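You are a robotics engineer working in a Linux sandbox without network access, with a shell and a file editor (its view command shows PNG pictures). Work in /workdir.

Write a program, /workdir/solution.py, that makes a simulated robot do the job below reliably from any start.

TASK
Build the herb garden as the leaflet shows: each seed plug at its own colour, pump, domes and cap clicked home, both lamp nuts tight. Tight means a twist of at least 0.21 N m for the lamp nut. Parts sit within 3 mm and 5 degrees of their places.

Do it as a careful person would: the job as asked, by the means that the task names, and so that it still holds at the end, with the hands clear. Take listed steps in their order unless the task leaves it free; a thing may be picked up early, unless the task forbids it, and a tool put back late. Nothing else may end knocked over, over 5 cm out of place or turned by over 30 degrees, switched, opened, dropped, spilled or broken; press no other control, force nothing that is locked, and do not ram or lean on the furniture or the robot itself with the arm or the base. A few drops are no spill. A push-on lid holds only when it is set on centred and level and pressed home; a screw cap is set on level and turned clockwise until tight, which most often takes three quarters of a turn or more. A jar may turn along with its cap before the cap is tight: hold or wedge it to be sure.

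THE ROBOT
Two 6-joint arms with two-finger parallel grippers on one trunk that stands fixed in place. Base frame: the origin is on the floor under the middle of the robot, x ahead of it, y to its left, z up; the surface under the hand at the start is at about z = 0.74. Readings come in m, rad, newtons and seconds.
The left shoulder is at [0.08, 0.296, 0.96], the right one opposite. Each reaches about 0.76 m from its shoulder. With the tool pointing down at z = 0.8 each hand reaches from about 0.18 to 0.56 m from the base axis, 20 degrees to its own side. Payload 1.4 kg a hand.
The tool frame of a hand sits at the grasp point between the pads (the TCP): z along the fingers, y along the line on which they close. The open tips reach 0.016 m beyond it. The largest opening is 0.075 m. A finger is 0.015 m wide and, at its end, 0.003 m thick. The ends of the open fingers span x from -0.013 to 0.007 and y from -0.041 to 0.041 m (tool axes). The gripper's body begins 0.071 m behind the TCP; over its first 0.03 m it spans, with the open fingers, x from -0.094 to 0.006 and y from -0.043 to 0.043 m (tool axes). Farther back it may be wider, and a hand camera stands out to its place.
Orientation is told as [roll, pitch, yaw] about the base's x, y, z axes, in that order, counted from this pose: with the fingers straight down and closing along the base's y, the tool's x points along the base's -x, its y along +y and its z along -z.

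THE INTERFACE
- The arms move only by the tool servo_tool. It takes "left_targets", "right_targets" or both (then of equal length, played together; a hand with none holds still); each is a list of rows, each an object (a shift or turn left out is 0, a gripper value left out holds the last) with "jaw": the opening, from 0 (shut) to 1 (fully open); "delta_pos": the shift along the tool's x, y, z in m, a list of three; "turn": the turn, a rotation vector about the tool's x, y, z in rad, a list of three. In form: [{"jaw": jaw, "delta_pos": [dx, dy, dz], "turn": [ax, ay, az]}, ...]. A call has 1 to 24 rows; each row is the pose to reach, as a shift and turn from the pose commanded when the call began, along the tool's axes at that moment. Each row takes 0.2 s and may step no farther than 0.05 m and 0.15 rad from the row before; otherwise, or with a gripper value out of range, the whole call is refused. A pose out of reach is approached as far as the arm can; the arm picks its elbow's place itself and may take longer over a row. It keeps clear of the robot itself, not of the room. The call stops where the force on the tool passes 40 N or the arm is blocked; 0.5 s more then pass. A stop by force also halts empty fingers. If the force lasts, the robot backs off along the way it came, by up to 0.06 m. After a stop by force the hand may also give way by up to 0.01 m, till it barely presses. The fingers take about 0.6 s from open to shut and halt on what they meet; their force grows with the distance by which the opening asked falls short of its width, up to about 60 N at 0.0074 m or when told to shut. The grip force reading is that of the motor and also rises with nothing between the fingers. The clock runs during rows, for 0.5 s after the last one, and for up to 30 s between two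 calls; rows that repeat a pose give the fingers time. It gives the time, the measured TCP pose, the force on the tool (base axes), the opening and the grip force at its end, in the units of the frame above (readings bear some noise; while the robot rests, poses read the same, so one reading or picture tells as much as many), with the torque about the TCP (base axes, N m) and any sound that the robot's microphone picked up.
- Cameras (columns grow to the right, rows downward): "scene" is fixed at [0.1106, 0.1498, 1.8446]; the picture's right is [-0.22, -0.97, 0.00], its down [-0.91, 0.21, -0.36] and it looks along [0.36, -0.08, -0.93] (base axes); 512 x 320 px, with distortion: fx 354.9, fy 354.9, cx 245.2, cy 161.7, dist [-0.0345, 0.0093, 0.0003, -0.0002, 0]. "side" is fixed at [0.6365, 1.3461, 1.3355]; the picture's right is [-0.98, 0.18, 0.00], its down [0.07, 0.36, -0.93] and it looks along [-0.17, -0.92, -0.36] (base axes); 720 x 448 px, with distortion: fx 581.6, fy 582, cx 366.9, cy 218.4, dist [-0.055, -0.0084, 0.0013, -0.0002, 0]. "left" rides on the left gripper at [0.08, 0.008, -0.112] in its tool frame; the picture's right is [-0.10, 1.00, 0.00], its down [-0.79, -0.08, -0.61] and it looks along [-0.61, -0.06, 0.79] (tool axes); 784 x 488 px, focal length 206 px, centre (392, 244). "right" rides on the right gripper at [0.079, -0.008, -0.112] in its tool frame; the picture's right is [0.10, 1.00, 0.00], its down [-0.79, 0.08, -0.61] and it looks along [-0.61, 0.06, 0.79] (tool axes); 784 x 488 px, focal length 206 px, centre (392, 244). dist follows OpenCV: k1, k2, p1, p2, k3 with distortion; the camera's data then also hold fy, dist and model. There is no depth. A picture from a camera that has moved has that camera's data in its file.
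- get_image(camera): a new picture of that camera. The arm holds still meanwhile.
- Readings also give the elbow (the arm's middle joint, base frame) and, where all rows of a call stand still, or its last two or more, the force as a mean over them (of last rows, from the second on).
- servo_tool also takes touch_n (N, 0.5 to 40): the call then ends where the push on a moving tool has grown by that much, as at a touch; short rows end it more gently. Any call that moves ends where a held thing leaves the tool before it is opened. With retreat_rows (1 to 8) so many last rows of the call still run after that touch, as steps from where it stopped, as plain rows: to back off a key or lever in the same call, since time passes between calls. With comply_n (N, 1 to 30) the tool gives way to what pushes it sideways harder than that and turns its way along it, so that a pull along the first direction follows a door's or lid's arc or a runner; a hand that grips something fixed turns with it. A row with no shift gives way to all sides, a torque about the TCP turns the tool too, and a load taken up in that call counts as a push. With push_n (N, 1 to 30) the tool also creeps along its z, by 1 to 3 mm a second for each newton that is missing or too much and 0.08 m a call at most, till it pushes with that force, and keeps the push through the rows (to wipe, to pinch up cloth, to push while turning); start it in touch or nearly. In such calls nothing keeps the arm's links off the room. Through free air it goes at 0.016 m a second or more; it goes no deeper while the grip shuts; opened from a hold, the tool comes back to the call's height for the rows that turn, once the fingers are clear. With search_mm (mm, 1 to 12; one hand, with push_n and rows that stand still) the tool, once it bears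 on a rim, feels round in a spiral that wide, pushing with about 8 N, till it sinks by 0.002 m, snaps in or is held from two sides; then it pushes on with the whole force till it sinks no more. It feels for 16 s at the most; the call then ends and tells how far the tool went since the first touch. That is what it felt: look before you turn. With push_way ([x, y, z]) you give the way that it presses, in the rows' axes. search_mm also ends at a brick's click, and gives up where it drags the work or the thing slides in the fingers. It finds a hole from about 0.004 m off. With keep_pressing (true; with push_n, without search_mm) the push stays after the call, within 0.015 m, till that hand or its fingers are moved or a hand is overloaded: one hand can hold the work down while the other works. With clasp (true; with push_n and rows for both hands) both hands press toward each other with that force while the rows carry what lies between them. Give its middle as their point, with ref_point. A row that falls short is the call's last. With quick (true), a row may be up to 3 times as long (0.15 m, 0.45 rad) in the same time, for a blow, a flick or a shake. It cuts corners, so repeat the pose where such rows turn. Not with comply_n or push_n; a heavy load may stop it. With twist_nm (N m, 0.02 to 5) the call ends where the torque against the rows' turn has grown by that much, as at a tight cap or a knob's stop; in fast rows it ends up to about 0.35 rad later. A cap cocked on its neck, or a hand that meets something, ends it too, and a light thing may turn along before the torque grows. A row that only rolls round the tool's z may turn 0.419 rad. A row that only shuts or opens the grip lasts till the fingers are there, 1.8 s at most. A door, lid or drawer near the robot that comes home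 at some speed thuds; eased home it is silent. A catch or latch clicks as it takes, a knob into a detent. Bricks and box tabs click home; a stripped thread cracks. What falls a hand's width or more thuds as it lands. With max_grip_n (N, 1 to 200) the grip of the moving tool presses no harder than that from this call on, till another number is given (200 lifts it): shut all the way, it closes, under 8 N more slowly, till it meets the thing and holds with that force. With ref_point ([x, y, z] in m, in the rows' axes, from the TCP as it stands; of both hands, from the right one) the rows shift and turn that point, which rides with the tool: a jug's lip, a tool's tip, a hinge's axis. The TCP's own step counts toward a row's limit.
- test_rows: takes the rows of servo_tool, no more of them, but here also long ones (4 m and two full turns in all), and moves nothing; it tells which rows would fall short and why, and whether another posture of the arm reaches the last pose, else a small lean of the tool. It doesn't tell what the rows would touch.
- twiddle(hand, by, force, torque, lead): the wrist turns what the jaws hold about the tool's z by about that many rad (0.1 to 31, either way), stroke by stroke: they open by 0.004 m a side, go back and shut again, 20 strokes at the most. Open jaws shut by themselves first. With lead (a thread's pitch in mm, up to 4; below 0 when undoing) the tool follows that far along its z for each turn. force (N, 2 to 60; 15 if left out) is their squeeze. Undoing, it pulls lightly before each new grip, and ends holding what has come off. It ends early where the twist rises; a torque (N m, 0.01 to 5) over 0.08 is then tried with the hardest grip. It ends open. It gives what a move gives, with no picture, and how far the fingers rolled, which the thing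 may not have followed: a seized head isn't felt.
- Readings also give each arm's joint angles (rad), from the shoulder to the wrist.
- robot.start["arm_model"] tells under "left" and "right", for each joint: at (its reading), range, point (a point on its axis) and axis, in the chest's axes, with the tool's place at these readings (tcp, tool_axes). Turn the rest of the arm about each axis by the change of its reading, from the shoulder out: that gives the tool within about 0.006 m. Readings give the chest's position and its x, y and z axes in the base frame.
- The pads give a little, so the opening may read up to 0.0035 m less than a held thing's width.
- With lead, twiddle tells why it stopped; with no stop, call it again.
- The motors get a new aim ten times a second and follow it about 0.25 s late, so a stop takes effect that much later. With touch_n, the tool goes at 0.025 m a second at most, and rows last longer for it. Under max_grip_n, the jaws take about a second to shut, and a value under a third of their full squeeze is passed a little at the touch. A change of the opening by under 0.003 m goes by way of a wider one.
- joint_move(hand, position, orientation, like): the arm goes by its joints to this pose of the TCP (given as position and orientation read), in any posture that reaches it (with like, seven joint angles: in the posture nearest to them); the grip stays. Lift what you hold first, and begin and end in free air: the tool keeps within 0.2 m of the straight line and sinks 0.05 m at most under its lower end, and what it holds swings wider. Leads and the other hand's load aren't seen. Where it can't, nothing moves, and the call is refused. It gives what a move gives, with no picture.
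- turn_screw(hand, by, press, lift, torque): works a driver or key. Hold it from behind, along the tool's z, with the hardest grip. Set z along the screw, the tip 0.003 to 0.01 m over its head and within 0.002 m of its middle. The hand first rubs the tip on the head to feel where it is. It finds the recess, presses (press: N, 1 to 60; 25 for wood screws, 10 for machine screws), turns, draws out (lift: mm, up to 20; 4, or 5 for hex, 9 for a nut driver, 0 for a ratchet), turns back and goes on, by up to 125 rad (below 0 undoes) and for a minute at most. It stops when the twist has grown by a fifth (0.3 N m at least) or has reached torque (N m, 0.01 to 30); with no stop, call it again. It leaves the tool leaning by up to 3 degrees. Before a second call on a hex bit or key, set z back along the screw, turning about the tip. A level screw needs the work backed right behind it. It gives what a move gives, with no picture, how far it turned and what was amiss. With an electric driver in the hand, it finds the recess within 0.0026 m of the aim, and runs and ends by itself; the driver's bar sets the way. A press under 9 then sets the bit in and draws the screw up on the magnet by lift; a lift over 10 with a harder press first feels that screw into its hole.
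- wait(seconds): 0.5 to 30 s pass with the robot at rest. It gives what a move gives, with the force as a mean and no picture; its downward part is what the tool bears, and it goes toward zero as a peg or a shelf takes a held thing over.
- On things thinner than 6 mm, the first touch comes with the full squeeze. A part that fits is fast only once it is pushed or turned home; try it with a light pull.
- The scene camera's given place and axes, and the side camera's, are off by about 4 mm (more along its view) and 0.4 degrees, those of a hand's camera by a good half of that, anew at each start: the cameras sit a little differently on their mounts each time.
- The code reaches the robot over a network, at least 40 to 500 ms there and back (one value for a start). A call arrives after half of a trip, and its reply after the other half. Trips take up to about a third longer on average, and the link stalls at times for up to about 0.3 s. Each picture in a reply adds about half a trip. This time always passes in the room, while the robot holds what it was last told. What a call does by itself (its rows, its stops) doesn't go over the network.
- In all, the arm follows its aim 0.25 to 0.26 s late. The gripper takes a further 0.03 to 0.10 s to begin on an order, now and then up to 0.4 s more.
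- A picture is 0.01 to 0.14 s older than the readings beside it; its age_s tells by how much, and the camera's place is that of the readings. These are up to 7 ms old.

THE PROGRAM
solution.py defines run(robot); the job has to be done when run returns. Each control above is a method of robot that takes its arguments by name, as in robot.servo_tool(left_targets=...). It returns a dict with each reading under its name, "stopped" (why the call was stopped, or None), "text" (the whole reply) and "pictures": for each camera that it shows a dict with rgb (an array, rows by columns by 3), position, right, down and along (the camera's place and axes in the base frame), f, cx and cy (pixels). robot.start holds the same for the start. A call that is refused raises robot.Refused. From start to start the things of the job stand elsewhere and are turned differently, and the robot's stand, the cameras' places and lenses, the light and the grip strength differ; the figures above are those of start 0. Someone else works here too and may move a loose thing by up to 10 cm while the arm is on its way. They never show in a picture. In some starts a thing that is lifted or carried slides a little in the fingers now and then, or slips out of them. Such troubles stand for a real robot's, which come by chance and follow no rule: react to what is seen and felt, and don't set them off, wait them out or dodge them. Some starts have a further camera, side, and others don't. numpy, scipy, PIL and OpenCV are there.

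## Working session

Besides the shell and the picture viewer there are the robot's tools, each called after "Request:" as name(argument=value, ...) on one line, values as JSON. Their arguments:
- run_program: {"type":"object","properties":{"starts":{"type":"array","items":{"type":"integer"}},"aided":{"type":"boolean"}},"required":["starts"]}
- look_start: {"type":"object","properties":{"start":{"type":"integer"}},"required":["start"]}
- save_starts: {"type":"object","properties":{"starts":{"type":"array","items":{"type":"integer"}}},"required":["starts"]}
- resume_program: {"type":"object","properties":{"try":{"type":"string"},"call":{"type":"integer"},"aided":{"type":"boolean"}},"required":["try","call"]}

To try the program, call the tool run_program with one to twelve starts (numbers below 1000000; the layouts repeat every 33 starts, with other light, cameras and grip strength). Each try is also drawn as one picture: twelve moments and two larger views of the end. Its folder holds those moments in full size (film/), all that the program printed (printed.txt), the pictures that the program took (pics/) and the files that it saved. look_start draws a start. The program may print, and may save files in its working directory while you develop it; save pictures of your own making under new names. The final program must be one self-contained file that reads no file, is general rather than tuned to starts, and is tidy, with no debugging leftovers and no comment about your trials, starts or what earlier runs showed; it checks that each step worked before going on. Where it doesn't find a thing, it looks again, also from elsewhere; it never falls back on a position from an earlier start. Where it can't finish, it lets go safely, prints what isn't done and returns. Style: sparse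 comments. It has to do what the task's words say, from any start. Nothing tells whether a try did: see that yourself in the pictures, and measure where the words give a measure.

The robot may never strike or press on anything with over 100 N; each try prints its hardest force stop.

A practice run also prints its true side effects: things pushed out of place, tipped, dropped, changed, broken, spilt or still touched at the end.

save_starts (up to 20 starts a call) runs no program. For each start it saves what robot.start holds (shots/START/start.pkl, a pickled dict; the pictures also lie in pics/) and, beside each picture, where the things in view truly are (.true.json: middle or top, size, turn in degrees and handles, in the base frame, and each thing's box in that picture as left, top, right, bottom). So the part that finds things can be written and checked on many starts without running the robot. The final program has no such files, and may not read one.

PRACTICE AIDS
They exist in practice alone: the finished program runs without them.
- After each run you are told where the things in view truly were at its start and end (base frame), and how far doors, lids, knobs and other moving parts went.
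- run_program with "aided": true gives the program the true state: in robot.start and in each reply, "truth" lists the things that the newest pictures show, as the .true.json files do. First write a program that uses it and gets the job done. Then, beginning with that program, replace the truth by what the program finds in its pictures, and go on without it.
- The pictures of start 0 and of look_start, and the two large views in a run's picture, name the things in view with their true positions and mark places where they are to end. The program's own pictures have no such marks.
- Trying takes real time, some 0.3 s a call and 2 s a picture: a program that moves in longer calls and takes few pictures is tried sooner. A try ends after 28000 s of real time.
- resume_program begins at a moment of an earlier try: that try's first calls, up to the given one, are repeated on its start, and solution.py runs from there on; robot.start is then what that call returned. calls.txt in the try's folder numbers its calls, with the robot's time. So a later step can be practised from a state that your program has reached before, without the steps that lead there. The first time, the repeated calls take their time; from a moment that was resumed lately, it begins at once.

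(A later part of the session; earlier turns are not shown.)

```bash
cd /workdir && cat src/08_arm.py src/09_motion.py
```

```text
# ---------------------------------------------------------------- arms

class Mishap(Exception):
    """A step did not go as it should."""


class Arm:
    """One arm: what it was told, what it reads and where its hand truly is."""

    FRICTION = np.array([8.5, 8, 6.5, 7.5, 13, 13]) / 1000
    STIFFNESS = np.array([80, 80, 80, 10, 10, 10])

    def __init__(self, robot, belief, side):
        self.side, self.sign = side, SIDES[side]
        self.model = ArmModel(belief, side)
        self.posture = self.held = None
        self.shut, self.troubles = False, []
        self.balance = np.ones(3, np.float32)
        self.drag = np.array([self.FRICTION, self.FRICTION])
        self.aim = self.command = self.angles(robot.start)
        self.read(robot.start)
        picture = robot.get_image(camera=side)['pictures'][side]
        lens = pose(picture['position'], rot(rotvec(np.c_[picture['right'], picture['down'], picture['along']])))
        self.camera = Frame(belief, inv(shoulder(side) @ forward(self.aim)) @ lens, doubt((1.6, 2, 3), 0.22), self)

    def mirrored(self, q):
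        """The left arm's joint angles, turned into this arm's."""
        return np.array(q) * (self.sign, 1, 1, 1, self.sign, self.sign)

    def angles(self, reply):
        """The joint readings, made finer by the tool's position, which is told with more digits."""
        q = reply[self.side + '_joint angles']
        q = self.mirrored([-q[0], q[1], q[3], q[4], q[5] - np.pi / 2, q[6]])
        miss = reply[self.side + '_position'] - (shoulder(self.side) @ forward(q))[:3, 3]
        return q + 0.3 * np.linalg.pinv(levers(q)[:3]) @ miss

    def read(self, reply):
        q = self.angles(reply)
        self.width, self.twist = reply[self.side + '_width'], reply[self.side + '_wrist_torque'][2]
        if not self.posture or (q != self.posture.q).any():
            drive = np.clip((self.aim - q) / (0.5 * self.friction(q, 1)), -1, 1)
            drive[4] = np.clip(drive[4] - self.model.weight(q)[4] / 0.06, -1, 1)
            self.posture = Posture(self.model, q, drive, self.posture)
            self.q = q - self.model.backlash.value * drive

    @property
    def T(self):
        return self.posture.T

    def jacobian(self):
        return self.posture.jacobian()

    def levers(self, point):
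        return levers(self.posture.angles, carry(inv(self.T), point))

    def predict(self, q):
        return self.model.base.T @ forward(q + self.model.error(q) + self.posture.value)

    def trunk_gap(self, q):
        """How far the hand is from the space that the robot keeps clear round its trunk."""
        balls = hand_balls(0.06)
        x, y, z = carry(shoulder(self.side) @ forward(q), balls[:, :3]).T
        gaps = np.maximum(np.minimum(np.maximum(x - 0.17, z - 0.865), x - 0.115), np.abs(y) - 0.475)
        return (gaps - balls[:, 3] - 0.01 * (balls[:, 3] > 0)).min()

    def reach(self, T, margin=0.07):
        """Rough joint angles for a pose of the hand, or None."""
        true = inverse(inv(self.model.base.T) @ T)
        q = None if true is None else true - self.model.offset.value
        if joint_margin(q) >= margin and (T[0, 3] > 0.38 or self.trunk_gap(q) > 0.1 * margin - 0.005):
            return q
        return None

    def solve(self, T):
        q = self.reach(T, 0)
        if q is None:
            raise Mishap('a pose is out of reach')
        true = q + self.model.offset.value - self.posture.value
        for _ in range(4):
            q = true - self.model.error(q)
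        return q

    def line(self, T, step=0.012, turn=0.08):
        """Joint angles along the straight way to a pose."""
        start = self.T
        twist = difference(start, T)
        count = int(max(norm(twist[:3]) / step, norm(twist[3:]) / turn)) + 1
        return [self.solve(start @ small(twist * (k + 1) / count)) for k in range(count)]

    def friction(self, q, way):
        """How far each joint stays behind its aim when it goes one way or the other."""
        return way * (np.where(way > 0, *self.drag) + 0.1 * np.abs(self.model.weight(q)) / self.STIFFNESS)

    def learn(self, way):
        """Corrects the friction by where the joints stopped."""
        excess = np.clip(way * (self.aim - self.q - self.friction(self.q, way)), -0.012, 0.012)
        self.drag = np.clip(self.drag + 0.25 * excess * [way > 0, way < 0], 0, 0.022)

    def lead(self, way):
        """Aims that run ahead of a way by as much as friction holds each joint back."""
        strain, aims = (self.aim - self.q) / self.friction(self.q, 1), []
        for before, q in zip([self.q] + way, way):
            strain = np.clip(0.4 * np.clip(strain, -1, 1) + (q - before) / 0.002, -1, 1)
            aims.append(q + self.friction(q, strain))
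        return aims

    def bearing(self, q):
        """What has to be added to an aim to bear the load."""
        return WEIGHTS.get(self.held and self.held.kind, 0) * levers(q)[2] / self.STIFFNESS

    def pushing(self, q, force, point):
        """The aim at which the arm, held at q, pushes down through a point of the room."""
        give = -force * levers(q + self.model.offset.value, carry(inv(self.predict(q)), point))[2] / self.STIFFNESS
        return q + give + self.friction(q, np.clip(give / 0.02, -1, 1)) * (0, 1, 1, 0, 0, 0)


def rows_needed(start, end, shift, turn):
    for count in itertools.count(max(1, int(np.abs(end - start).max() / turn / 2))):
        poses = [forward(q) for q in np.linspace(start, end, count + 1)]
        steps = np.array([difference(a, b) for a, b in zip(poses, poses[1:])])
        if norm(steps[:, :3], axis=1).max() <= shift and norm(steps[:, 3:], axis=1).max() <= turn:
            return count


def sweep(*corners):
    """Joint angles from the first corner through the others, a row apart and slower toward the end."""
    way = [q for a, b in zip(corners, corners[1:]) for q in np.linspace(a, b, rows_needed(a, b, 0.035, 0.12), False)]
    return way[1:] + [way[-1] + share * (corners[-1] - way[-1]) for share in (0.65, 0.93, 1)]


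def settling(way):
    """Rows to stand still after a way: a nearly stretched arm is slow to come to rest."""
    delay = 7 / (np.array(way)[::-1, 2] - STRAIGHT)
    return max(1, int((np.abs(delay - delay[0]) - np.arange(len(way))).max()) - 1)


class Body:
    """Both arms and the calls that drive them."""

    def __init__(self, robot):
        self.robot = robot
        self.belief, self.sounds = Belief(), ''
        self.arms = self.left, self.right = [Arm(robot, self.belief, side) for side in SIDES]

    def play(self, ways, width=None, **options):
        """Sends the arms through their aims, side by side. Tells whether they got to the end."""
        jaw = {} if width is None else {'jaw': float(np.clip(width / OPEN, 0, 1))}
        ways = {arm: [q + arm.bearing(q) for q in way] for arm, way in ways.items()}
        for arm in ways if jaw else ():
            arm.shut = width == 0
        rows, pace = [np.array([arm.command for arm in ways])], 3 if options.get('quick') else 1
        for k in range(max(map(len, ways.values()))):
            aims = np.clip([way[min(k, len(way) - 1)] for way in ways.values()], JOINT_LOW - 0.03, JOINT_HIGH + 0.03)
            count = max(rows_needed(a, b, 0.049 * pace, 0.148 * pace) for a, b in zip(rows[-1], aims))
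            rows.extend(np.linspace(rows[-1], aims, count + 1)[1:])
        for first in range(1, len(rows), 24):
            part = dict(zip(ways, np.swapaxes(rows[first:first + 24], 0, 1)))
            for arm, aims in part.items():
                steps = [difference(forward(arm.command), forward(q)).round(7).tolist() for q in aims]
                options[arm.side + '_targets'] = [dict(delta_pos=step[:3], turn=step[3:], **jaw) for step in steps]
            reply = self.robot.servo_tool(**options)
            self.sounds += reply['text'].partition('heard:')[2]
            dbg_reply(reply)
            short = [arm for arm in ways if f'{arm.side} hand out of reach' in reply['text']]
            for arm in self.arms:
                if reply['stopped'] or arm in ways:
                    arm.command = arm.angles(reply) if reply['stopped'] or arm in short else part[arm][-1]
                    arm.aim = arm.command - arm.bearing(arm.command)
                arm.read(reply)
            for arm in short:
                self.stand_still(arm, reply)
            if reply['stopped'] or short:
                return False
        return True

    def stand_still(self, arm, reply):
        """Makes the pose that an arm reads its commanded one."""
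        with contextlib.suppress(self.robot.Refused):
            arm.read(self.robot.joint_move(hand=arm.side, position=reply[arm.side + '_position'],
                                           orientation=reply[arm.side + '_orientation'],
                                           like=reply[arm.side + '_joint angles']))

    def other(self, arm):
        return self.left if arm is self.right else self.right

    def picture(self, arm):
        return View(arm, self.other(arm), self.robot.get_image(camera=arm.side)['pictures'][arm.side])
# ---------------------------------------------------------------- moving and looking

HOME = (0.45, 0.0, 1.35, 1.45, 0, 0)
SURVEY = [(0.0, 0.12, 1.27, 1.48, 0.0, 0.0), (0.68, 0.47, 1.07, 1.46, -0.28, -0.9), (0.4, 0.7, 0.72, 1.36, -0.12, -0.9),
          (-0.15, 0.7, 0.72, 1.36, -0.22, 0.41), (-0.71, 0.72, 0.73, 1.21, 0.25, -0.4),
          (-0.61, 0.41, 1.23, 1.4, 0.1, 0.9), (0.06, 0.16, 1.54, 1.06, 0.0, 0.0)]
VARIANTS = [(0, 0, 0, 0, 0, 0), (0.12, -0.1, 0.12, -0.1, 0, 0.4), (0.22, 0.04, -0.06, -0.15, 0, -0.4)]
ROOMY = 0.03


def clearance(balls, things, floor=TABLE):
    """The least gap between each set of balls and the things or the table."""
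    points, radii = balls[..., :3].reshape(-1, 3), balls[..., 3].ravel()
    bottoms = points[:, 2] - radii
    gaps = np.minimum(bottoms - floor, ROOMY)
    for thing in things:
        T, shape = thing.T, thing.shape
        corners = carry(T, shape.corners)
        low, high = corners.min(0), corners.max(0)
        near = np.flatnonzero(bottoms < high[2] + ROOMY)
        for k in (1, 0):
            near = near[np.abs(points[near, k] - (low[k] + high[k]) / 2) < (high[k] - low[k]) / 2 + radii[near] + ROOMY]
        if len(near):
            gaps[near] = np.minimum(gaps[near], shape.distance(carry(inv(T), points[near])) - radii[near])
    return gaps.reshape(balls.shape[:-1]).min(-1)


def arm_balls(arm, q, width):
    T, points, _ = linkage(q + arm.model.offset.value)
    balls = hand_balls(round(width, 3))
    centres = np.vstack([carry(T, balls[:, :3]), np.linspace(points[3], points[2], 7)])
    return np.c_[carry(arm.model.base.T, centres), np.r_[balls[:, 3], 0.05, [0.04] * 6]]


def shape_balls(T, shape):
    return np.c_[carry(T, shape.points), np.zeros(len(shape.points))]


class Mover(Body):
    """Moves the arms clear of the things and keeps track of these."""

    world = None

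    def tour(self, variant=0):
        """Pictures from all over the table; each variant looks from somewhere else."""
        views, twist = [], np.array(VARIANTS[variant])
        tops = [carry(t.T, t.shape.corners)[:, 2].max() for t in self.world.all('post')] if self.world else []
        height = 0.07 * (max(tops, default=0) > TABLE + 0.19)
        for stops in zip(SURVEY, SURVEY[:1] + SURVEY[-2:0:-1] + SURVEY[-1:]):
            goals = {arm: lifted(arm.mirrored(q + twist), height) for arm, q in zip(self.arms, stops)}
            self.follow({arm: sweep(arm.q, q) for arm, q in goals.items()})
            views.extend(self.picture(arm) for arm in self.arms)
        return views

    def survey(self):
        """Calibrates the arms and finds the things."""
        views = self.tour()
        for arm in self.arms:
            own = [view for view in views if view.arm is arm]
            balance_colours(own)
            calibrate_mount(own)
        spots = calibrate(self.belief, views)
        self.world = World(self.belief, views)
        self.world.survey(views, spots)
        if any(map(self.world.missing, KINDS)):
            self.world.survey(views + self.tour(1), spots)

    def resurvey(self, *wanted):
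        """Finds out what has moved, and looks from elsewhere too while a wanted thing is missing."""
        self.withdraw(self.arms)
        views = []
        for variant in range(len(VARIANTS)):
            del views[:-2 * len(SURVEY)]
            views += self.tour(variant)
            self.world.review(views)
            dbg_tour(self, views)
            if not any(map(self.world.missing, wanted)):
                break

    def obstacles(self, *without):
        return [thing for thing in self.world.things if thing not in without] if self.world else []

    def gaps(self, arm, way, width):
        balls = np.array([arm_balls(arm, q, width) for q in way])
        if arm.held:
            load = [shape_balls(arm.predict(q) @ arm.held.local, arm.held.shape) for q in way]
            balls = np.concatenate([balls, load], axis=1)
        travel = np.r_[0, np.cumsum(norm(np.diff(balls[..., :3], axis=0), axis=2).mean(1))]
        trunk = [min(5 * arm.trunk_gap(q) + 0.02, ROOMY) for q in way]
        return np.minimum(clearance(balls, self.obstacles(arm.held)), trunk), travel

    def route(self, arm, goal, width):
        """The lowest way to a posture that keeps clear of everything."""
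        def escapes(q):
            for inward, rise in itertools.product((0, 0.05, 0.1), (0, 0.04, 0.09, 0.15, 0.22)):
                yield rise + 8 * inward, [q] + [lifted(q, 0.01, inward)] * (inward > 0) + [lifted(q, rise, inward)] * (rise > 0)

        tried = []
        for (_, out), (_, back) in sorted(itertools.product(escapes(arm.q), escapes(goal)), key=lambda p: p[0][0] + p[1][0]):
            way = sweep(*out, *back[::-1])
            fine = [arm.q] + [q for a, b in zip([arm.q] + way, way) for q in ((a + b) / 2, b)]
            gaps, travel = self.gaps(arm, fine, max(width, arm.width))
            needed = np.minimum(gaps[0] + 0.15 * travel, gaps[-1] + 0.15 * (travel[-1] - travel)) - MM
            tried.append(((gaps - np.minimum(needed, 0.025)).min(), way))
            slack, way = max(tried, key=lambda entry: entry[0])
            if slack >= -0.004 * (len(tried) // 25):
                dbg_route(slack, len(tried))
                return way
            if len(tried) == 99:
                break
        raise Mishap('there is no free way for the arm')

    def follow(self, ways, width=None, **options):
        aims = {arm: arm.lead(way) for arm, way in ways.items()}
        rest = max(settling([arm.q] + way) for arm, way in ways.items())
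        if not self.play({arm: way + way[-1:] * rest for arm, way in aims.items()}, width, **options):
            raise Mishap('a move was stopped')

    def withdraw(self, arms):
        ways = {arm: self.route(arm, arm.mirrored(HOME), 0) for arm in arms
                if np.abs(arm.q - arm.mirrored(HOME)).max() > 0.1}
        if ways:
            self.follow(ways)

    def go(self, goals, width=None):
        """Moves arms to postures; an arm with no goal gets out of the way first."""
        self.withdraw([arm for arm in self.arms if arm not in goals])
        self.follow({arm: self.route(arm, q, width or 0) for arm, q in goals.items()}, width)

    def glide(self, goals, step=0.012, **options):
        """Moves hands straight to poses."""
        self.follow({arm: arm.line(T, step) for arm, T in goals.items()}, **options)

    def rise(self, arms, height):
        """Lifts hands straight up, or as nearly so as they can."""
        ways = {}
        for arm in arms:
            try:
                ways[arm] = arm.line(raised(arm.T, height))
            except Mishap:
                ways[arm] = [lifted(arm.q, share * height) for share in (0.25, 0.5, 0.75, 1)]
        self.follow(ways)

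    def jaws(self, arms, width, rows=2, **options):
        """Opens or shuts grippers on slack arms."""
        self.play({arm: [arm.q] * rows for arm in arms}, width, **options)

    def trim(self, goals, points, turning):
        """Takes out small level errors at a point of each hand with the wrist, which sticks least."""
        rows, ways = {}, {}
        for arm, T in goals.items():
            now, point, count = arm.T, carry(inv(arm.T), points[arm]), 2 + turning
            miss = np.r_[(carry(T, point) - carry(now, point))[:2], rotvec(T[:3, :3] @ now[:3, :3].T)[2]]
            step = np.zeros(6)
            step[3:3 + count] = np.linalg.solve(levers(arm.posture.angles, point)[[0, 1, 5][:count], 3:3 + count],
                                                miss[:count])
            way = ways[arm] = np.sign(step) * (np.abs(step) > 0.0015)
            slack, friction = arm.q + np.clip(arm.aim - arm.q, -0.002, 0.002) * (way == 0), arm.friction(arm.q, way)
            run_up, aim = slack - friction - 0.012 * way, slack + step + friction
            rows[arm] = [run_up, run_up, aim - 0.01 * way, aim, aim]
            dbg_trim(arm, step)
        if not self.play(rows):
            raise Mishap('a move was stopped')
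        for arm, way in ways.items():
            arm.learn(way)

    def look(self, arm, *things):
        """Takes a picture and corrects the belief by it. Tells how well each given thing showed."""
        view, world = self.picture(arm), self.world
        eye = view.T[:3, 3]
        marks = [t for t in self.obstacles(*things) if t.kind != 'leaflet' and view.shows(t.T, t.shape)]
        marks = sorted(marks, key=lambda t: norm(t.middle - eye) - t.shape.radius)[:4]
        matches = [world.observe(view, mark) for mark in marks] + [world.track(view, thing) for thing in things]
        for mark, match in zip(marks, matches):
            world.changed |= mark.kind in SMALL and not mark.parent and match.amount > 30 and 0 < match.support < 0.3
        dbg_view(self, view, things, matches, marks)
        return matches[len(marks):]
```

```bash
cd /workdir && cat src/10_grasps.py src/04_parts.py src/02_belief.py
```

```text
# ---------------------------------------------------------------- choosing grasps

Grip = namedtuple('Grip', 'widths tips force')
Hold = namedtuple('Hold', 'cost arm lean azimuth width G')


def all_round(width):
    return dict.fromkeys(range(0, 360, 15), width)


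# A part's width (mm) at each turn of the hand about it, the height of the fingertips on it, and the squeeze.
GRIPS = {'basket': Grip(all_round(33), 41.5, 20), 'dome': Grip(all_round(39.8), 12, 45),
         'cap': Grip(all_round(35.6), 4.5, 50), 'nut': Grip(all_round(31.5), 3.5, 25),
         'deck': Grip(all_round(26.6), 8, 50), 'pump': Grip({0: 31.7, 90: 39.7, 180: 31.7, 270: 39.7}, 11, 55),
         'post': Grip(dict.fromkeys((0, 90, 180, 270), 15.8), 122, 50), 'bar': Grip({0: 48, 180: 48}, 3, 30),
         'tank': Grip({90: 37, 270: 37}, 55, 35), **dict.fromkeys(HERBS, Grip(all_round(24), 48.5, 20))}
LEANS = (0, 10, 20, 30, 40, 50, 57)
STEEP_LEANS = (-45, -38, 63, 70)
SPARE = 0.014
PAD = np.array([0.5, 0, 10]) * MM


@functools.lru_cache(maxsize=None)
def grasp_pose(kind, lean, azimuth):
    """The hand's pose in a part's axes."""
    tips = max(6.1 * np.sin(lean * DEG), -4.2 * np.sin(lean * DEG)) + 6 * max(np.cos(lean * DEG), 0)
    return pose(EZ * (GRIPS[kind].tips + tips) * MM, rz(azimuth * DEG) @ ry(-lean * DEG) @ DOWN) @ pose(-PAD)


def hover_height(kind):
    return max(0.03, SHAPES[kind].high[2] - GRIPS[kind].tips * MM + 0.012)


def awkwardness(q, T, gap):
    lean = 180 - tilt_of(T) / DEG
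    return (abs(lean - 10) / 15 + (q[5] / 1.2) ** 2 + 2 * abs(q[4]) + 6 * max(0, 0.75 - q[2])
            + 6 * max(0, 0.2 - joint_margin(q)) + 500 * max(0, 0.008 - gap))


def matching(kind, picks, puts):
    """The cheapest pair of holds that are one and the same grip on a part."""
    period = SYMMETRY.get(kind, 1)
    cheapest = {(hold.arm, hold.lean, hold.azimuth % period): hold for hold in reversed(puts)}
    pairs = [(pick, cheapest.get((pick.arm, pick.lean, pick.azimuth % period))) for pick in picks]
    return min(((pick.cost + put.cost, pick, put) for pick, put in pairs if put), key=lambda p: p[0], default=None)


class Planner(Mover):
    """Decides how to hold a part, and where to set it down between two grips."""

    def rate(self, arm, poses, width, rise, things, margin=0.07):
        """The cost of each pose of the hand; infinite where it can't come down there from above."""
        costs, usable = np.full(len(poses), np.inf), []
        for k, T in enumerate(poses):
            above = arm.reach(raised(T, rise), margin)
            q = None if above is None else arm.reach(T, margin)
            if q is not None:
                usable.append((k, above, arm_balls(arm, q, width)))
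        if usable:
            balls = np.array([entry[2] for entry in usable])
            for (k, above, _), gap in zip(usable, clearance(balls, things, TABLE - MM)):
                if gap > 1.5 * MM:
                    shunned = sum(np.exp(-(norm(above - q) / 0.4) ** 2) for q in arm.troubles)
                    costs[k] = awkwardness(above, poses[k], gap) + 2 * shunned
        return costs

    def holds(self, thing, T, leans=LEANS, arms=None, at=(0, 0, 0), rise=0, without=()):
        """The ways to hold a part that lies at this pose, the best first."""
        kind, found = thing.kind, []
        widths, things = GRIPS[kind].widths, self.obstacles(thing, *without)
        for arm, width in itertools.product(arms or self.arms, set(widths.values())):
            grips = [(lean, azimuth, pose(at) @ grasp_pose(kind, lean, azimuth))
                     for lean in leans for azimuth in widths if widths[azimuth] == width]
            grips = [grip for grip in grips if abs(T[2] @ grip[2][:, 1]) < 0.3 and T[2] @ grip[2][:, 2] < -0.3]
            costs = self.rate(arm, [T @ G for _, _, G in grips], width * MM + SPARE, max(rise, hover_height(kind)), things)
            found += [Hold(cost + 10 * abs(T[2] @ G[:, 1]), arm, lean, azimuth, width * MM, G)
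                      for cost, (lean, azimuth, G) in zip(costs, grips) if cost < np.inf]
        return sorted(found, key=lambda hold: hold.cost)

    def any_holds(self, thing, T):
        return self.holds(thing, T, LEANS + STEEP_LEANS + tuple(range(80, 315, 10) if tilt_of(T) > 0.5 else ()))

    def spots(self, thing, arms, reserved):
        """Free places for a part, the handiest first."""
        world = self.world
        if thing.kind == 'deck':
            yield carry(world.the('tank').T, EZ * SHAPES['tank'].high[2])
            return
        low, high = world.bounds
        places = np.array(list(itertools.product(*map(np.arange, low + 0.04, high - 0.04, (0.01, 0.01)), [TABLE])))
        for bar in world.all('bar'):
            if thing.kind not in ('nut', 'post') and not bar.parent:
                places = np.vstack([places, carry(bar.T, np.linspace((-0.12, 0, 0.0158), (0.12, 0, 0.0158), 25))])
        room = np.full(len(places), 1.0)
        for other in self.obstacles(thing) + reserved:
            outside = np.abs(carry(inv(other.T), places) - other.shape.centre) - (other.shape.high - other.shape.centre)
            level = np.maximum(outside, 0) * norm(other.T[:2, :3], axis=0)
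            room = np.minimum(room, norm(level, axis=1) + (other.shape is SHAPES['bar']) * (places[:, 2] > TABLE + 0.01))
        cost = 2 * norm(places - thing.middle, axis=1) + 50 * np.maximum(0, 0.065 - room)
        for arm in arms:
            cost += 10 * np.maximum(0, np.abs(norm(places[:, :2] - shoulder(arm.side)[:2, 3], axis=1) - 0.37) - 0.07)
        cost[room < 0.032] = np.inf
        while cost.min() < np.inf:
            place = places[cost.argmin()]
            cost[norm(places - place, axis=1) < 0.04] = np.inf
            yield place

    def plan(self, thing, puts, reserved=None):
        """The hold with which to pick a part up, and the pose in between, unless that hold is one of the puts."""
        kind, picks = thing.kind, self.any_holds(thing, thing.T)
        if not picks:
            raise Mishap(f'the {kind} cannot be gripped where it is')
        direct = matching(kind, picks, puts)
        if direct:
            return direct[1], None
        arms, options = {hold.arm for hold in picks[:1] + puts[:1]}, []
        rests = [np.eye(3)] + [thing.T[:3, :3]] * int(tilt_of(thing.T) > 0.5)
        for place in itertools.islice(self.spots(thing, arms, reserved or []), 25):
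            onward = puts
            for R in rests:
                period = SYMMETRY.get(kind, 1) if R[2, 2] > 0.9 else 360
                for yaw in range(0, period, 30):
                    T = pose(place) @ resting(kind, rz(yaw * DEG) @ R)
                    there = self.any_holds(thing, T)
                    first, second = matching(kind, picks, there), matching(kind, there, onward or there)
                    if first and second:
                        options.append((first[0] + second[0] + 0.3 * len(options), first[1], T))
                if options:
                    break
                onward = there
            if len(options) >= 3:
                break
        if not options:
            raise Mishap(f'there is no place to set the {kind} down')
        return min(options, key=lambda option: option[0])[1:]
# ---------------------------------------------------------------- the kit and the hands (mm)

WOOD, WHITE, DARK, TEAL = (130, 99, 66), (180, 179, 173), (55, 55, 54), (62, 142, 138)
GLASS, SOIL, MIRROR = (132, 146, 144), (58, 48, 42), (np.nan,) * 3
HERBS = {'basil': ((62, 124, 66), -118), 'thyme': ((102, 72, 138), -58),
         'dill': ((185, 152, 42), 58), 'chive': ((160, 54, 50), 118)}
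POST_X = 166
STORED = np.array([(-42, 0, 8), (42, 0, 8)]) * MM
# A finger in sections: z, x of its back edge, and y of its inner and outer face.
FINGER = np.array([(16, -3.7, 0, 2.6), (-10, -26.6, 0.8, 7.0), (-50, -62, 2.7, 23.2), (-63, -92, 3, 28)])
OPEN = 0.075


@functools.lru_cache(maxsize=200)
def hand(width):
    """The gripper at an opening, in the tool's axes; of its edges only the outline is kept."""
    solids = [Solid(DARK, Polytope(list(itertools.product((-94, 7), (-43, 43), (-87, -56))), [])),
              Solid(DARK, Round(-215, -86, 57, x=-44))]
    for s, k in itertools.product((-1, 1), range(3)):
        corners = [(x, s * (y + width / MM / 2), z) for z, back, inner, outer in FINGER[k:k + 2]
                   for x in (back, 6.6) for y in (inner, outer)]
        solids.append(Solid(DARK, Polytope(corners, [(0, 4), (3, 7)] if k < 2 else [])))
    return Shape(*solids)


@functools.lru_cache(maxsize=200)
def hand_balls(width):
    """Centres and radii of balls that cover the fingers, the gripper's body and its camera."""
    balls = [(80, 0, -116, 26)] + [(x, 0, -119, 14) for x in (10, 30, 50)]
    balls += [(-44, 0, z, 40) for z in (-120, -155, -190)]
    balls += [(x, y, z, 6) for x in np.linspace(-91, 4, 7) for y in np.linspace(-40, 40, 6) for z in (-60, -84)]
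    for z in (16, 11, 5, -2, -10, -19, -29, -40, -52):
        back, inner, outer = (np.interp(z, FINGER[::-1, 0], FINGER[::-1, k]) for k in (1, 2, 3))
        balls += [(x, s * (y + width / MM / 2), z, 0) for x in np.linspace(back, 6.6, 3 if z > 0 else 5)
                  for y in (inner, outer) for s in (-1, 1)]
    return np.array(balls) * MM


def kit():
    bore, filler, ends = Round(30, 48.9, 27), Round(0, 22.8, 20.4), (-POST_X, POST_X)
    shapes = {
        'tank': Shape(Solid(WHITE, box(368, 119.8, 0, 69.4), [box(294, 107.6, 62, 69.4), box(294, 98, 7, 62)]
                            + [box(17, 17, 40, 69.4, x) for x in ends]),
                      Solid(TEAL, box(46, 38, 7, 13), [box(41.6, 33.6, 7, 13), box(13, 38, 7, 13)]),
                      Solid(TEAL, box(100, 0.2, 20.8, 51, y=-60))),
        'deck': Shape(Solid(DARK, box(291.6, 106, 0, 4.5), [Round(0, 4.5, 31, x=x) for _, x in HERBS.values()]
                            + [filler]),
                      Solid(DARK, Round(4.5, 22.8, 26.6), [filler]),
                      *[Solid(colour, box(48.4, 21.6, 4.5, 4.8, x, -37.4)) for colour, x in HERBS.values()]),
        'basket': Shape(*[Solid(WHITE, Round(*ring), [bore]) for ring in (
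            (0, 35.8, 24.5, 30.4), (35.8, 38.8, 42.25), (38.8, 47, 33), (47, 48.9, 33, 31.7))], smooth=True),
        'dome': Shape(Solid(GLASS, Round(0, 28.6, 39.8)), Solid(GLASS, Round(28.6, 33.6, 39.8, 33.8))),
        'cap': Shape(Solid(TEAL, Round(0, 17.9, 35.4)), Solid(TEAL, Round(17.9, 20.8, 35.4, 31.5))),
        'nut': Shape(Solid(DARK, Round(0, 11.4, 30.6)), Solid(DARK, Round(11.4, 15.1, 30.6, 26))),
        'pump': Shape(Solid(DARK, box(39.7, 31.7, 0, 27.6)), Solid(DARK, Round(27.6, 35.5, 7.2))),
        'bar': Shape(Solid(WHITE, box(368, 48, 0, 15.7), [Round(0, 15.7, 10, x=x) for x in ends]),
                     Solid(TEAL, box(279.4, 15.6, 15.7, 15.9))),
        'post': Shape(Solid(MIRROR, box(15.8, 15.8, 0, 149.7)), Solid(MIRROR, Round(149.7, 174.5, 7.4))),
        'rack': Shape(Solid(WOOD, box(251, 52, 6, 19.5), [Round(6, 19.5, 23.4, x=x) for x in (-90, -30, 30, 90)]),
                      Solid(WOOD, box(320, 52, 0, 6))),
        'holder': Shape(Solid(WOOD, box(150, 50, 0, 8)),
                        *[Solid(WOOD, box(30, 30, 8, 29, x), [box(18.4, 18.4, 8, 29, x)]) for x in (-42, 42)]),
        'leaflet': Shape(Solid(WHITE, Polytope([(x + d, y, z) for x, z in ((0, 0), (150, 260))
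                                                for d in (0, 3) for y in (-210, 210)]))),
    }
    shapes['stand'] = Shape(*shapes['holder'].solids, *[Solid(MIRROR, body) for x in (-42, 42) for body in (
        box(15.8, 15.8, 8, 157.7, x), Round(157.7, 182.5, 7.4, x=x))])
    for herb, (colour, _) in HERBS.items():
        shapes[herb] = Shape(Solid(SOIL, Round(0, 41.3, 18.7, 24)), Solid(colour, Round(41.3, 59, 24)))
    return shapes


SHAPES = kit()
SMALL = ('basket', 'dome', 'cap', 'nut', 'pump', *HERBS)
KINDS = ('tank', 'deck', 'bar', 'post', 'rack', *SMALL)
COUNTS = {'basket': 4, 'dome': 4, 'post': 2, 'nut': 2}
WEIGHTS = {'deck': 1.7, 'pump': 0.6, 'post': 1.0, 'bar': 1.2}
# The turn about its own z after which a part looks the same; round parts are not listed.
SYMMETRY = {'tank': 360, 'deck': 360, 'leaflet': 360, 'bar': 180, 'pump': 180, 'rack': 180, 'holder': 180,
            'stand': 180, 'post': 90}
# The turns from upright in which a part comes to rest once it has tipped over.
TIPPED = {**dict.fromkeys(HERBS, [ry(86.4 * DEG)]), **dict.fromkeys(('dome', 'cap', 'nut', 'post'), [ry(90 * DEG)]),
          'basket': [ry(76 * DEG)], 'pump': [ry(90 * DEG), rx(90 * DEG)]}


def resting(kind, R):
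    """A part's pose on the plane z = 0, turned by R, with its middle over the origin."""
    shape = SHAPES[kind]
    return pose((*-(R @ shape.centre)[:2], -(shape.corners @ R[2]).min()), R)


def levelled(kind, T):
    """The nearest pose in which a part lies still on a level floor."""
    ups = [R[2] for R in [np.eye(3)] + TIPPED.get(kind, [])]
    if kind not in SYMMETRY:
        ups = [np.r_[unit(T[2, :2]) * norm(up[:2]), up[2]] for up in ups]
    up = max(ups, key=lambda up: up @ T[2, :3])
    middle = pose(carry(T, SHAPES[kind].centre))
    return middle @ pose(R=rot(cross(T[:3, :3] @ up, EZ))) @ inv(middle) @ T
# ---------------------------------------------------------------- estimation

class Belief:
    """One Gaussian over the arms' errors, the camera mounts and the poses of all things."""

    SLOTS = 80

    def __init__(self):
        self.size = 6 * self.SLOTS
        self.P = np.zeros((self.size, self.size))
        self.blocks = weakref.WeakValueDictionary()

    def enrol(self, block):
        slot = next(k for k in range(self.SLOTS) if k not in self.blocks)
        self.blocks[slot] = block
        return slice(6 * slot, 6 * slot + 6)

    def shift(self, step):
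        for block in self.blocks.values():
            block.nudge(step[block.at])

    def spread(self, J):
        used = J.any(axis=0)
        return J[:, used] @ self.P[np.ix_(used, used)] @ J[:, used].T

    def gain(self, J, information):
        PJ = self.P @ J.T
        return PJ @ inv(np.eye(len(J)) + information @ J @ PJ), PJ

    def update(self, J, information, pull):
        """Takes in a measurement of J @ state, given in information form."""
        K, PJ = self.gain(J, information)
        change = K @ information @ PJ.T
        self.P -= (change + change.T) / 2
        self.shift(K @ pull)

    def derive(self, block, F, sigma):
        """Makes a block's error F @ state plus fresh noise."""
        rows = F @ self.P
        own = rows @ F.T + np.diag(np.square(sigma) * np.ones(6))
        self.P[block.at] = rows
        self.P[:, block.at] = rows.T
        self.P[block.at, block.at] = own


class Block:
    """Six uncertain numbers."""

    def __init__(self, belief, sigma, value=(0,) * 6):
        self.belief = belief
        self.at = belief.enrol(self)
        self.value = np.array(value, float)
        self.forget(sigma)

    def forget(self, sigma):
        P = self.belief.P
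        P[self.at] = P[:, self.at] = 0
        P[self.at, self.at] = np.diag(np.square(sigma) * np.ones(6))

    def nudge(self, step):
        self.value += step


class Frame(Block):
    """An uncertain pose on a parent frame, or in the room."""

    def __init__(self, belief, T, sigma, parent=None):
        super().__init__(belief, sigma)
        self.local, self.parent = T, parent

    def nudge(self, step):
        self.local = self.local @ small(step)

    @property
    def T(self):
        return self.parent.T @ self.local if self.parent else self.local

    def jacobian(self, parent=None):
        """How the state moves this frame, as a twist in the room's axes."""
        parent = parent or self.parent
        J = parent.jacobian() if parent else np.zeros((6, self.belief.size))
        J[:, self.at] += adjoint(parent.T @ self.local if parent else self.local)
        return J

    def attach(self, parent):
        T = self.T
        F = adjoint(inv(T)) @ (self.jacobian() - (parent.jacobian() if parent else 0))
        self.belief.derive(self, F, 0)
        self.parent, self.local = parent, inv(parent.T) @ T if parent else T

    def loosen(self, sigma, axes=None):
        """Adds doubt, in the frame's own axes or those of another pose."""
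        A = np.eye(6) if axes is None else adjoint(inv(self.T) @ axes)
        self.belief.P[self.at, self.at] += A * np.square(sigma) @ A.T

    def pin(self, T, sigma, axes, anchor=None):
        """Takes in that the frame lies at a pose which is fixed to the room or to an anchor, unless that is absurd."""
        J = adjoint(inv(axes)) @ (self.jacobian() - (anchor.jacobian() if anchor else 0))
        information, miss = np.diag(sigma ** -2), difference(axes, T @ inv(self.T) @ axes)
        likely = miss @ np.linalg.solve(self.belief.spread(J) + np.diag(sigma ** 2), miss) < 30
        if likely:
            self.belief.update(J, information, information @ miss)
        dbg2('pin', likely, miss / doubt(1, 1))
        return likely


FREE = 1e6


def doubt(shift, turn):
    """Standard deviations of a pose from millimetres and degrees."""
    return np.r_[np.ones(3) * shift * MM, np.ones(3) * turn * DEG]


class ArmModel:
    """How an arm's true pose differs from what its motors read."""

    MIDDLE = np.array([0, 0.4, 1.4, 1.0, 0, 0])
    PLAY = np.array([0.06, 0.06, 0.06, 0.12, 0.12, 0.12]) * DEG
    MASSES = np.triu(np.tile([0, 1.47, 0.98, 0.47, 0.4, 0.55], (6, 1)))

    def __init__(self, belief, side):
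        self.belief = belief
        self.base = Frame(belief, shoulder(side) @ pose((0.004, 0, -0.006), ry(-0.012)), doubt(7, 0.35))
        self.offset = Block(belief, np.array([0.5, 1.2, 1.2, 3.5, 2.5, 3.5]) * DEG)
        self.gain = Block(belief, [0.003, 0.006, 0.004, 0.006, 0.006, 0.003], [0, 0, 0, -0.004, -0.005, 0])
        self.sag = Block(belief, [0.003, 0.001, 0.002, 0.004, 0.004, 0], [0.002, 0.0005, 0, 0.004, 0, 0])
        self.backlash = Block(belief, 0.0007, np.array([3.0, 1.0, 0.2, 0.8, 2.2, 1.4]) / 1000)

    def weight(self, q):
        T, points, axes = linkage(q)
        centres = np.array([points[0], points[1:3].mean(0), points[2:4].mean(0), points[4] + 0.05 * axes[4],
                            points[4], points[4] + 0.08 * T[:3, 2]])
        moments = self.MASSES @ centres - self.MASSES.sum(1)[:, None] * points
        return (axes * cross(moments, -9.81 * EZ)).sum(1)

    def factors(self, q):
        """What each group of errors does to the joints; a nearly stretched arm falls short of its reading."""
        sag = np.diag(self.weight(q))
        sag[1:4, 0] = np.array([-0.49, 1, -0.51]) / max(q[2] - STRAIGHT, 0.3) ** 3
        return [(self.offset, np.eye(6)), (self.gain, np.diag(q - self.MIDDLE)), (self.sag, sag)]

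    def error(self, q):
        return sum(factor @ block.value for block, factor in self.factors(q))


class Posture(Block):
    """An arm at one set of readings, with the play that its joints have there."""

    def __init__(self, model, q, drive, before=None):
        super().__init__(model.belief, model.PLAY)
        self.model, self.q = model, q
        self.factors = model.factors(q) + [(model.backlash, -np.diag(drive))]
        if before:
            kept = 0.8 * np.exp(-norm(q - before.q))
            F = np.zeros((6, self.belief.size))
            F[:, before.at] = kept * np.eye(6)
            self.belief.derive(self, F, model.PLAY * np.sqrt(1 - kept ** 2))
            self.value = kept * before.value

    @property
    def angles(self):
        return self.q + self.value + sum(factor @ block.value for block, factor in self.factors)

    @property
    def T(self):
        return self.model.base.T @ forward(self.angles)

    def jacobian(self):
        _, points, axes = linkage(self.angles)
        columns = adjoint(self.model.base.T) @ np.c_[cross(points, axes), axes].T
        J = self.model.base.jacobian()
        J[:, self.at] = columns
        for block, factor in self.factors:
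            J[:, block.at] = columns @ factor
        return J
```

```bash
cd /workdir && cat src/05_view.py; cat exp/ab2.py; cat dev.py | head -120
```

```text
# ---------------------------------------------------------------- pictures

Posed = namedtuple('Posed', 'T shape')
Match = namedtuple('Match', 'T support amount surprise information pull', defaults=[0] * 5)
SEEN, SURPRISING = 0.45, 25
VIVID = np.float32(2 * np.eye(3) - 1 / 3)


def cast(scene, eye, rays):
    """Depth, colour and index of what each ray meets; the colour of the room is unknown."""
    depth, colour, owner = np.full(len(rays), 8.0), np.full((len(rays), 3), np.nan), np.full(len(rays), -1)
    centres = np.reshape([carry(T, shape.centre) for T, shape in scene], (-1, 3)) - eye
    gap = (centres ** 2).sum(1) - [shape.radius ** 2 for _, shape in scene]
    towards = centres @ rays.T > np.where(gap > 0, np.sqrt(np.abs(gap)), -9)[:, None]
    for k in np.flatnonzero(towards.any(1)):
        (T, shape), near = scene[k], np.flatnonzero(towards[k])
        origin, local = (eye - T[:3, 3]) @ T[:3, :3], rays[near] @ T[:3, :3] + 1e-12
        low, high = (shape.low - origin) / local, (shape.high - origin) / local
        boxed = np.minimum(low, high).max(1) < np.minimum(np.maximum(low, high).min(1), depth[near])
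        if boxed.any():
            t, c = shape.cast(origin, local[boxed])
            closer = t < depth[near[boxed]]
            hit = near[boxed][closer]
            depth[hit], colour[hit], owner[hit] = t[closer], c[closer], k
    return depth, colour, owner


class View:
    """A hand camera's picture, tied to the posture in which it was taken."""

    def __init__(self, arm, other, picture):
        self.arm, self.posture = arm, arm.posture
        self.hands = [(each.posture, hand(each.width)) for each in (arm, other)]
        self.rgb = np.ascontiguousarray(picture['rgb'], np.uint8)
        self.focal = picture['f']
        self.middle = np.array([picture['cx'], picture['cy']]) - 0.5
        self.lens = np.array([[self.focal, 0, self.middle[0]], [0, self.focal, self.middle[1]], [0, 0, 1]])

    @property
    def T(self):
        return self.posture.T @ self.arm.camera.local

    def jacobian(self):
        return self.arm.camera.jacobian(self.posture)

    def robot(self):
        return [Posed(posture.T, shape) for posture, shape in self.hands]

    def hidden(self):
        mask, (T, shape) = np.zeros(self.rgb.shape[:2], np.uint8), self.robot()[0]
        for solid in shape.solids:
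            corners = carry(inv(self.T) @ T, solid.body.corners)
            if corners[:, 2].max() > 0.05:
                corners[:, 2] = np.maximum(corners[:, 2], 0.01)
                cv2.fillConvexPoly(mask, cv2.convexHull(self.pixels(corners).astype(np.int32)), 1)
        return cv2.dilate(mask, np.ones((11, 11), np.uint8)) > 0

    def pixels(self, points):
        """Projects points given in the camera's axes."""
        return points[..., :2] / np.maximum(points[..., 2:], 1e-4) * self.focal + self.middle

    def rays(self, pixels):
        flat = (pixels - self.middle) / self.focal
        return unit(np.concatenate([flat, np.ones_like(flat[..., :1])], axis=-1))

    def contains(self, pixels):
        return (np.abs(pixels - self.middle) < self.middle - 4).all(-1)

    def shows(self, T, shape):
        return self.contains(self.pixels(carry(inv(self.T) @ T, np.vstack([shape.centre, shape.corners])))).any()

    def colours(self, pixels):
        return cv2.remap(self.rgb, pixels.astype(np.float32), None, cv2.INTER_LINEAR,
                         borderMode=cv2.BORDER_REPLICATE) * self.arm.balance


class Outline:
    """The edges that a view should show of one shape, with the step in colour across each."""

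    def __init__(self, view, T, shape, others):
        self.view, camera = view, view.T
        self.to_camera = inv(camera)
        self.samples = shape.edges(carry(inv(T), camera[:3, 3]))
        points, pixels, normals, length = self.project(T)
        run = np.cumsum(length * view.contains(pixels))
        kept = np.diff(run // max(2.5, run[-1] / 700), prepend=0) > 0
        probes = pixels[kept] + normals[kept] * np.reshape([-1.6, -0.1, 0.1, 1.6], (4, 1, 1))
        depth, colour, owner = cast([Posed(T, shape)] + others, camera[:3, 3],
                                    view.rays(probes.reshape(-1, 2)) @ camera[:3, :3].T)
        depth, colour, owner = depth.reshape(4, -1), colour.reshape(4, -1, 3) @ VIVID, owner.reshape(4, -1)
        behind = depth / norm(points[kept], axis=1) - 1
        step = colour[2] - colour[1]
        crowded = np.maximum(norm(colour[0] - colour[1], axis=1), norm(colour[3] - colour[2], axis=1))
        contour = behind[1:3].max(0) > 0.01
        seen = ((behind[1:3].max(0) > -0.003) & ((owner == 0) | (behind > -0.02)).all(0) & (owner[1:3] == 0).any(0)
                & ~(crowded > 15 + 0.6 * norm(step, axis=1)) & (contour | (not shape.smooth)))
        self.index = np.flatnonzero(kept)[seen]
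        self.samples, self.step = self.samples[self.index], step[seen]
        self.contrast = norm(self.step, axis=1)
        shading = 0.1 * (norm(colour[1], axis=1) * contour)[seen]
        self.weight = np.clip(np.nan_to_num(self.contrast + shading, nan=60) / 80, 0.1, 1)

    def project(self, T):
        C = self.to_camera @ T
        points = carry(C, self.samples[:, :3])
        pixels = self.view.pixels(points)
        along = self.view.pixels(points + self.samples[:, 3:] @ C[:3, :3].T) - pixels
        return points, pixels, unit(along)[:, ::-1] * (1, -1), norm(along, axis=1)

    def sensitivity(self, T):
        """Pixels by which each sample moves across its edge for a small change of the pose."""
        points, _, normals, _ = self.project(T)
        slope = np.c_[normals, -(normals * points[:, :2]).sum(1) / points[:, 2]] * self.view.focal / points[:, 2:]
        slope = slope @ (self.to_camera @ T)[:3, :3]
        return np.c_[slope, cross(self.samples[:, :3], slope)]

    def peaks(self, T, reach):
        """Strength (0 to 1) and exact place of the picture's edges along each sample's normal."""
        _, pixels, normals, _ = self.project(T)
        offsets = np.arange(-reach - 2, reach + 3)
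        track = pixels[:, None] + offsets[:, None] * normals[:, None]
        strip = sum(self.view.colours(track + side * normals[:, None, ::-1] * (1, -1)) for side in (-1, 0, 1))
        slope = (strip[:, 2:] - strip[:, :-2]) @ VIVID / 6
        size, signed = norm(slope, axis=2), (slope @ unit(np.nan_to_num(self.step))[:, :, None])[..., 0]
        response = np.where((self.contrast > 50)[:, None], np.maximum(1.5 * signed - 0.5 * size, 0), size)
        before, here, after = response[:, :-2], response[:, 1:-1], response[:, 2:]
        floor = 3.2 + 0.04 * np.nan_to_num(self.contrast, nan=20)[:, None]
        strength = ((here > before) & (here >= after)) * here ** 3 / (here ** 3 + floor ** 3)
        return strength, offsets[2:-2] + np.clip((after - before) / (np.abs(4 * here - 2 * before - 2 * after) + 1e-6), -1, 1)


DRAWS = np.random.default_rng(1).normal(size=(1200, 6))


def search(J, strength, weight, lengthwise):
    """The whitened change of pose that lays most samples onto edges; few of them fix it lengthwise."""
    spread, reach = np.median(norm(J, axis=1)), strength.shape[1] // 2
    offsets, draws = np.arange(2 * reach + 1), DRAWS[:1200 if spread > 3 else 300]
    cloud = 1.3 * draws
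    for scale in (0.25, 0.1, 0.04, 0.02):
        blur = max(0.8, scale * spread)
        table = np.minimum(strength @ np.exp(-((offsets - offsets[:, None]) / blur) ** 2 / 2), 1)
        cells = np.clip(cloud @ J.T + reach + 0.5, 0, 2 * reach).astype(int) + np.arange(len(J)) * len(offsets)
        score = table.take(cells) @ weight / weight.sum() - 0.006 * (cloud ** 2).sum(1)
        best = cloud[np.argsort(-score)[:10]]
        cloud = np.tile(best, (30, 1)) + scale * DRAWS[-300:]
        cloud = np.vstack([cloud, best[0] + np.outer(np.linspace(-3, 3, 61), lengthwise)])
    return best[0]


def fit(views, T, shape, covariance, others):
    """Lays a shape onto the edges in the views, starting from an uncertain pose."""
    values, axes = np.linalg.eigh(covariance)
    L, z, drawn = axes * np.sqrt(np.maximum(values, 0)), np.zeros(6), None
    for stage in range(3):
        now = T @ small(L @ z)
        if drawn is None or np.abs(J @ (z - drawn)).mean() > 1:
            outlines = [Outline(view, now, shape, [p for p in view.robot() if p.shape is not shape] + others)
                        for view in views]
            outlines, drawn = [o for o in outlines if len(o.samples)], z
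            if sum(o.weight.sum() for o in outlines) < 4:
                return Match(T)
        full = np.vstack([o.sensitivity(now) for o in outlines])
        J, weight = full @ L, np.concatenate([o.weight for o in outlines])
        reach = int(np.clip(3 * norm(J, axis=1).max() + 1, 3, 45)) if stage == 0 else 3
        strength, place = map(np.vstack, zip(*[o.peaks(now, reach) for o in outlines]))
        if stage == 0:
            lengthwise = unit(np.linalg.pinv(L, 1e-6)[:, shape.levers.argmin()])
            z = search(J, strength, weight, lengthwise) if reach > 4 else z
            continue
        start = z
        for sigma in (1.3, 1.0, 0.8) if stage == 1 else (0.8, 0.7, 0.7):
            miss = place - (J @ (z - start))[:, None]
            share = strength * np.exp(-(miss / sigma) ** 2 / 2)
            share *= (weight / (0.2 + share.sum(1)) / 0.5 ** 2)[:, None]
            firmness, force = share.sum(1), (share * place).sum(1)
            z = start + np.linalg.solve(J.T * firmness @ J + np.eye(6), J.T @ force - start)
    support = (strength * np.exp(-(miss / 1.2) ** 2 / 2)).max(1) @ weight / weight.sum()
    # Bright faces seem to swell or shrink; that is solved for and dropped.
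    full = np.c_[full, np.concatenate([np.tanh(np.nan_to_num(o.step).sum(1) / 100) for o in outlines])]
    H, b = full.T * firmness @ full, full.T @ force
    swell = H[:6, 6] / (H[6, 6] + 1 / 0.15 ** 2)
    information, pull = H[:6, :6] - np.outer(swell, H[6, :6]), b[:6] - swell * b[6]
    return Match(T @ small(L @ z), support, weight.sum(), z @ z, information, pull + information @ L @ start)


def observe(view, T, jacobian, shape, others, least=SEEN):
    """Measures one shape in one view and, if it is there, corrects the belief."""
    belief = view.posture.belief
    J = adjoint(inv(T)) @ (jacobian - view.jacobian())
    jitter = 0.1 + 150 * norm(T[:3, 3] - view.T[:3, 3]) / view.focal
    noise = np.diag((jitter * shape.millimetre) ** 2)
    match = fit([view], T, shape, 2 * belief.spread(J) + noise, others)
    if match.surprise > SURPRISING:
        return match._replace(support=0)
    if match.support > least:
        damping = inv(np.eye(6) + match.information @ noise)
        belief.update(J, damping @ match.information, damping @ match.pull)
    return match

def main(robot):
    global leaflet, _CAP
    _CAP = 1400
    start = int(os.getcwd().split('start')[-1]); mode = 'AB'[start // 33 % 2]
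    steps = list(leaflet()); k = [s.name for s in steps].index('post 1')
    steps = steps[:1] + steps[k:] if mode == 'A' else steps[:k]
    leaflet = lambda: steps
    G = Gardener(robot); G.build()
    if mode == 'A':
        nut = G.done['nut 2']; arm = G.nearer(nut.T); grips = G.swing(arm, nut)[8:15]
        G.go({arm: arm.solve(raised(pose(nut.T[:3, 3]) @ grips[0], 0.025))}, 0.055)
        for squeeze in (5, 8, 11, 15, 20, 26, 34, 45, 60):
            G.gap_under(arm, nut); centre = pose(nut.T[:3, 3])
            G.approach({arm: centre @ grips[0]}, 2.5 * MM, 2 * MM); G.jaws([arm], 0, max_grip_n=squeeze)
            way = arm.lead([arm.solve(raised(centre @ g, -MM)) for g in grips]); tw = []
            for q in way[1:]: G.play({arm: [q]}); tw.append(arm.twist)
            dbg('EXP', squeeze, tw, 'bar yaw %.1f' % (yaw_of(G.world.the('bar').T) / DEG))
            G.jaws([arm], 0.055); G.follow({arm: [arm.solve(raised(centre @ g, 5 * MM)) for g in grips[::-1]]})
        G.rise([arm], 0.03)
    G.withdraw(G.arms)


# ---- development harness
import pickle, time, sys, traceback
np.set_printoptions(precision=3, suppress=True, linewidth=170)
class Recorder:
    def __init__(s, robot):
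        s._r = robot; s.start = robot.start; s.Refused = robot.Refused; s._f = open('log.pkl', 'wb'); s.n = 0; s.t = 0
        s._put('start', {}, robot.start)
    def _put(s, name, kw, r):
        r = dict(r); r['pictures'] = {k: {a: b for a, b in v.items() if a != 'rgb'} for k, v in (r.get('pictures') or {}).items()}
        s.t = r.get('time_s', s.t)
        pickle.dump((name, kw, r), s._f); s._f.flush()
    def __getattr__(s, name):
        f = getattr(s._r, name)
        def call(**kw):
            if s.t > _CAP: raise RuntimeError('sim time cap')
            r = f(**kw); s.n += 1; s._put(name, kw, r); return r
        return call
_REC = None
_CAP = 2400
_DBG = None
def dbg(*a):
    global _DBG
    if _DBG is None: _DBG = open('dbg.txt', 'w')
    print('[%d %.0fs]' % (_REC.n, _REC.t) if _REC else '', *a, file=_DBG, flush=True)
def dbg2(*a): pass
def dbg_reply(r):
    extra = [l for l in r['text'].splitlines() if not l.startswith(('time_s', 'left_', 'right_', 'chest', 'left joints', 'right joints', 'stops so far'))]
    if extra: dbg('    >>', ' | '.join(extra)[:300])
def dbg_route(slack, n):
    if slack < 0 or n > 25: dbg("tight route", slack, n)
def dbg_trim(arm, step): pass
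def dbg_view(G, view, things, matches, marks):
    dbg('    look', view.arm.side[0], *['%s %.2f/%d/%d' % (t.kind.upper() if t in things else t.kind[:4], m.support, m.amount, m.surprise) for t, m in zip(marks + list(things), matches)])
    pickle.dump((_REC.n, view.arm.side, view.T, view.posture.T, view.arm.width, view.arm.balance, [(t.kind, t.T, t in things) for t in G.world.things]), _VIEWS); _VIEWS.flush()
def dbg_tour(G, views): dbg('TOUR missing', [k for k in KINDS if G.world.missing(k)])
def dbg_save(G, name):
    robot, G.robot = G.robot, None
    open(f'state_{name}.pkl', 'wb').write(dumps(G)); G.robot = robot; dbg('SAVED', name)
_run = globals().get('run')
def run(robot):
    global _REC, _VIEWS
    _VIEWS = open('views.pkl', 'wb')
    _REC = Recorder(robot)
    try: (globals().get('main') or _run)(_REC)
    except Exception: dbg(traceback.format_exc()); print(traceback.format_exc()[-150:])
    dbg('cpu', time.process_time())
```

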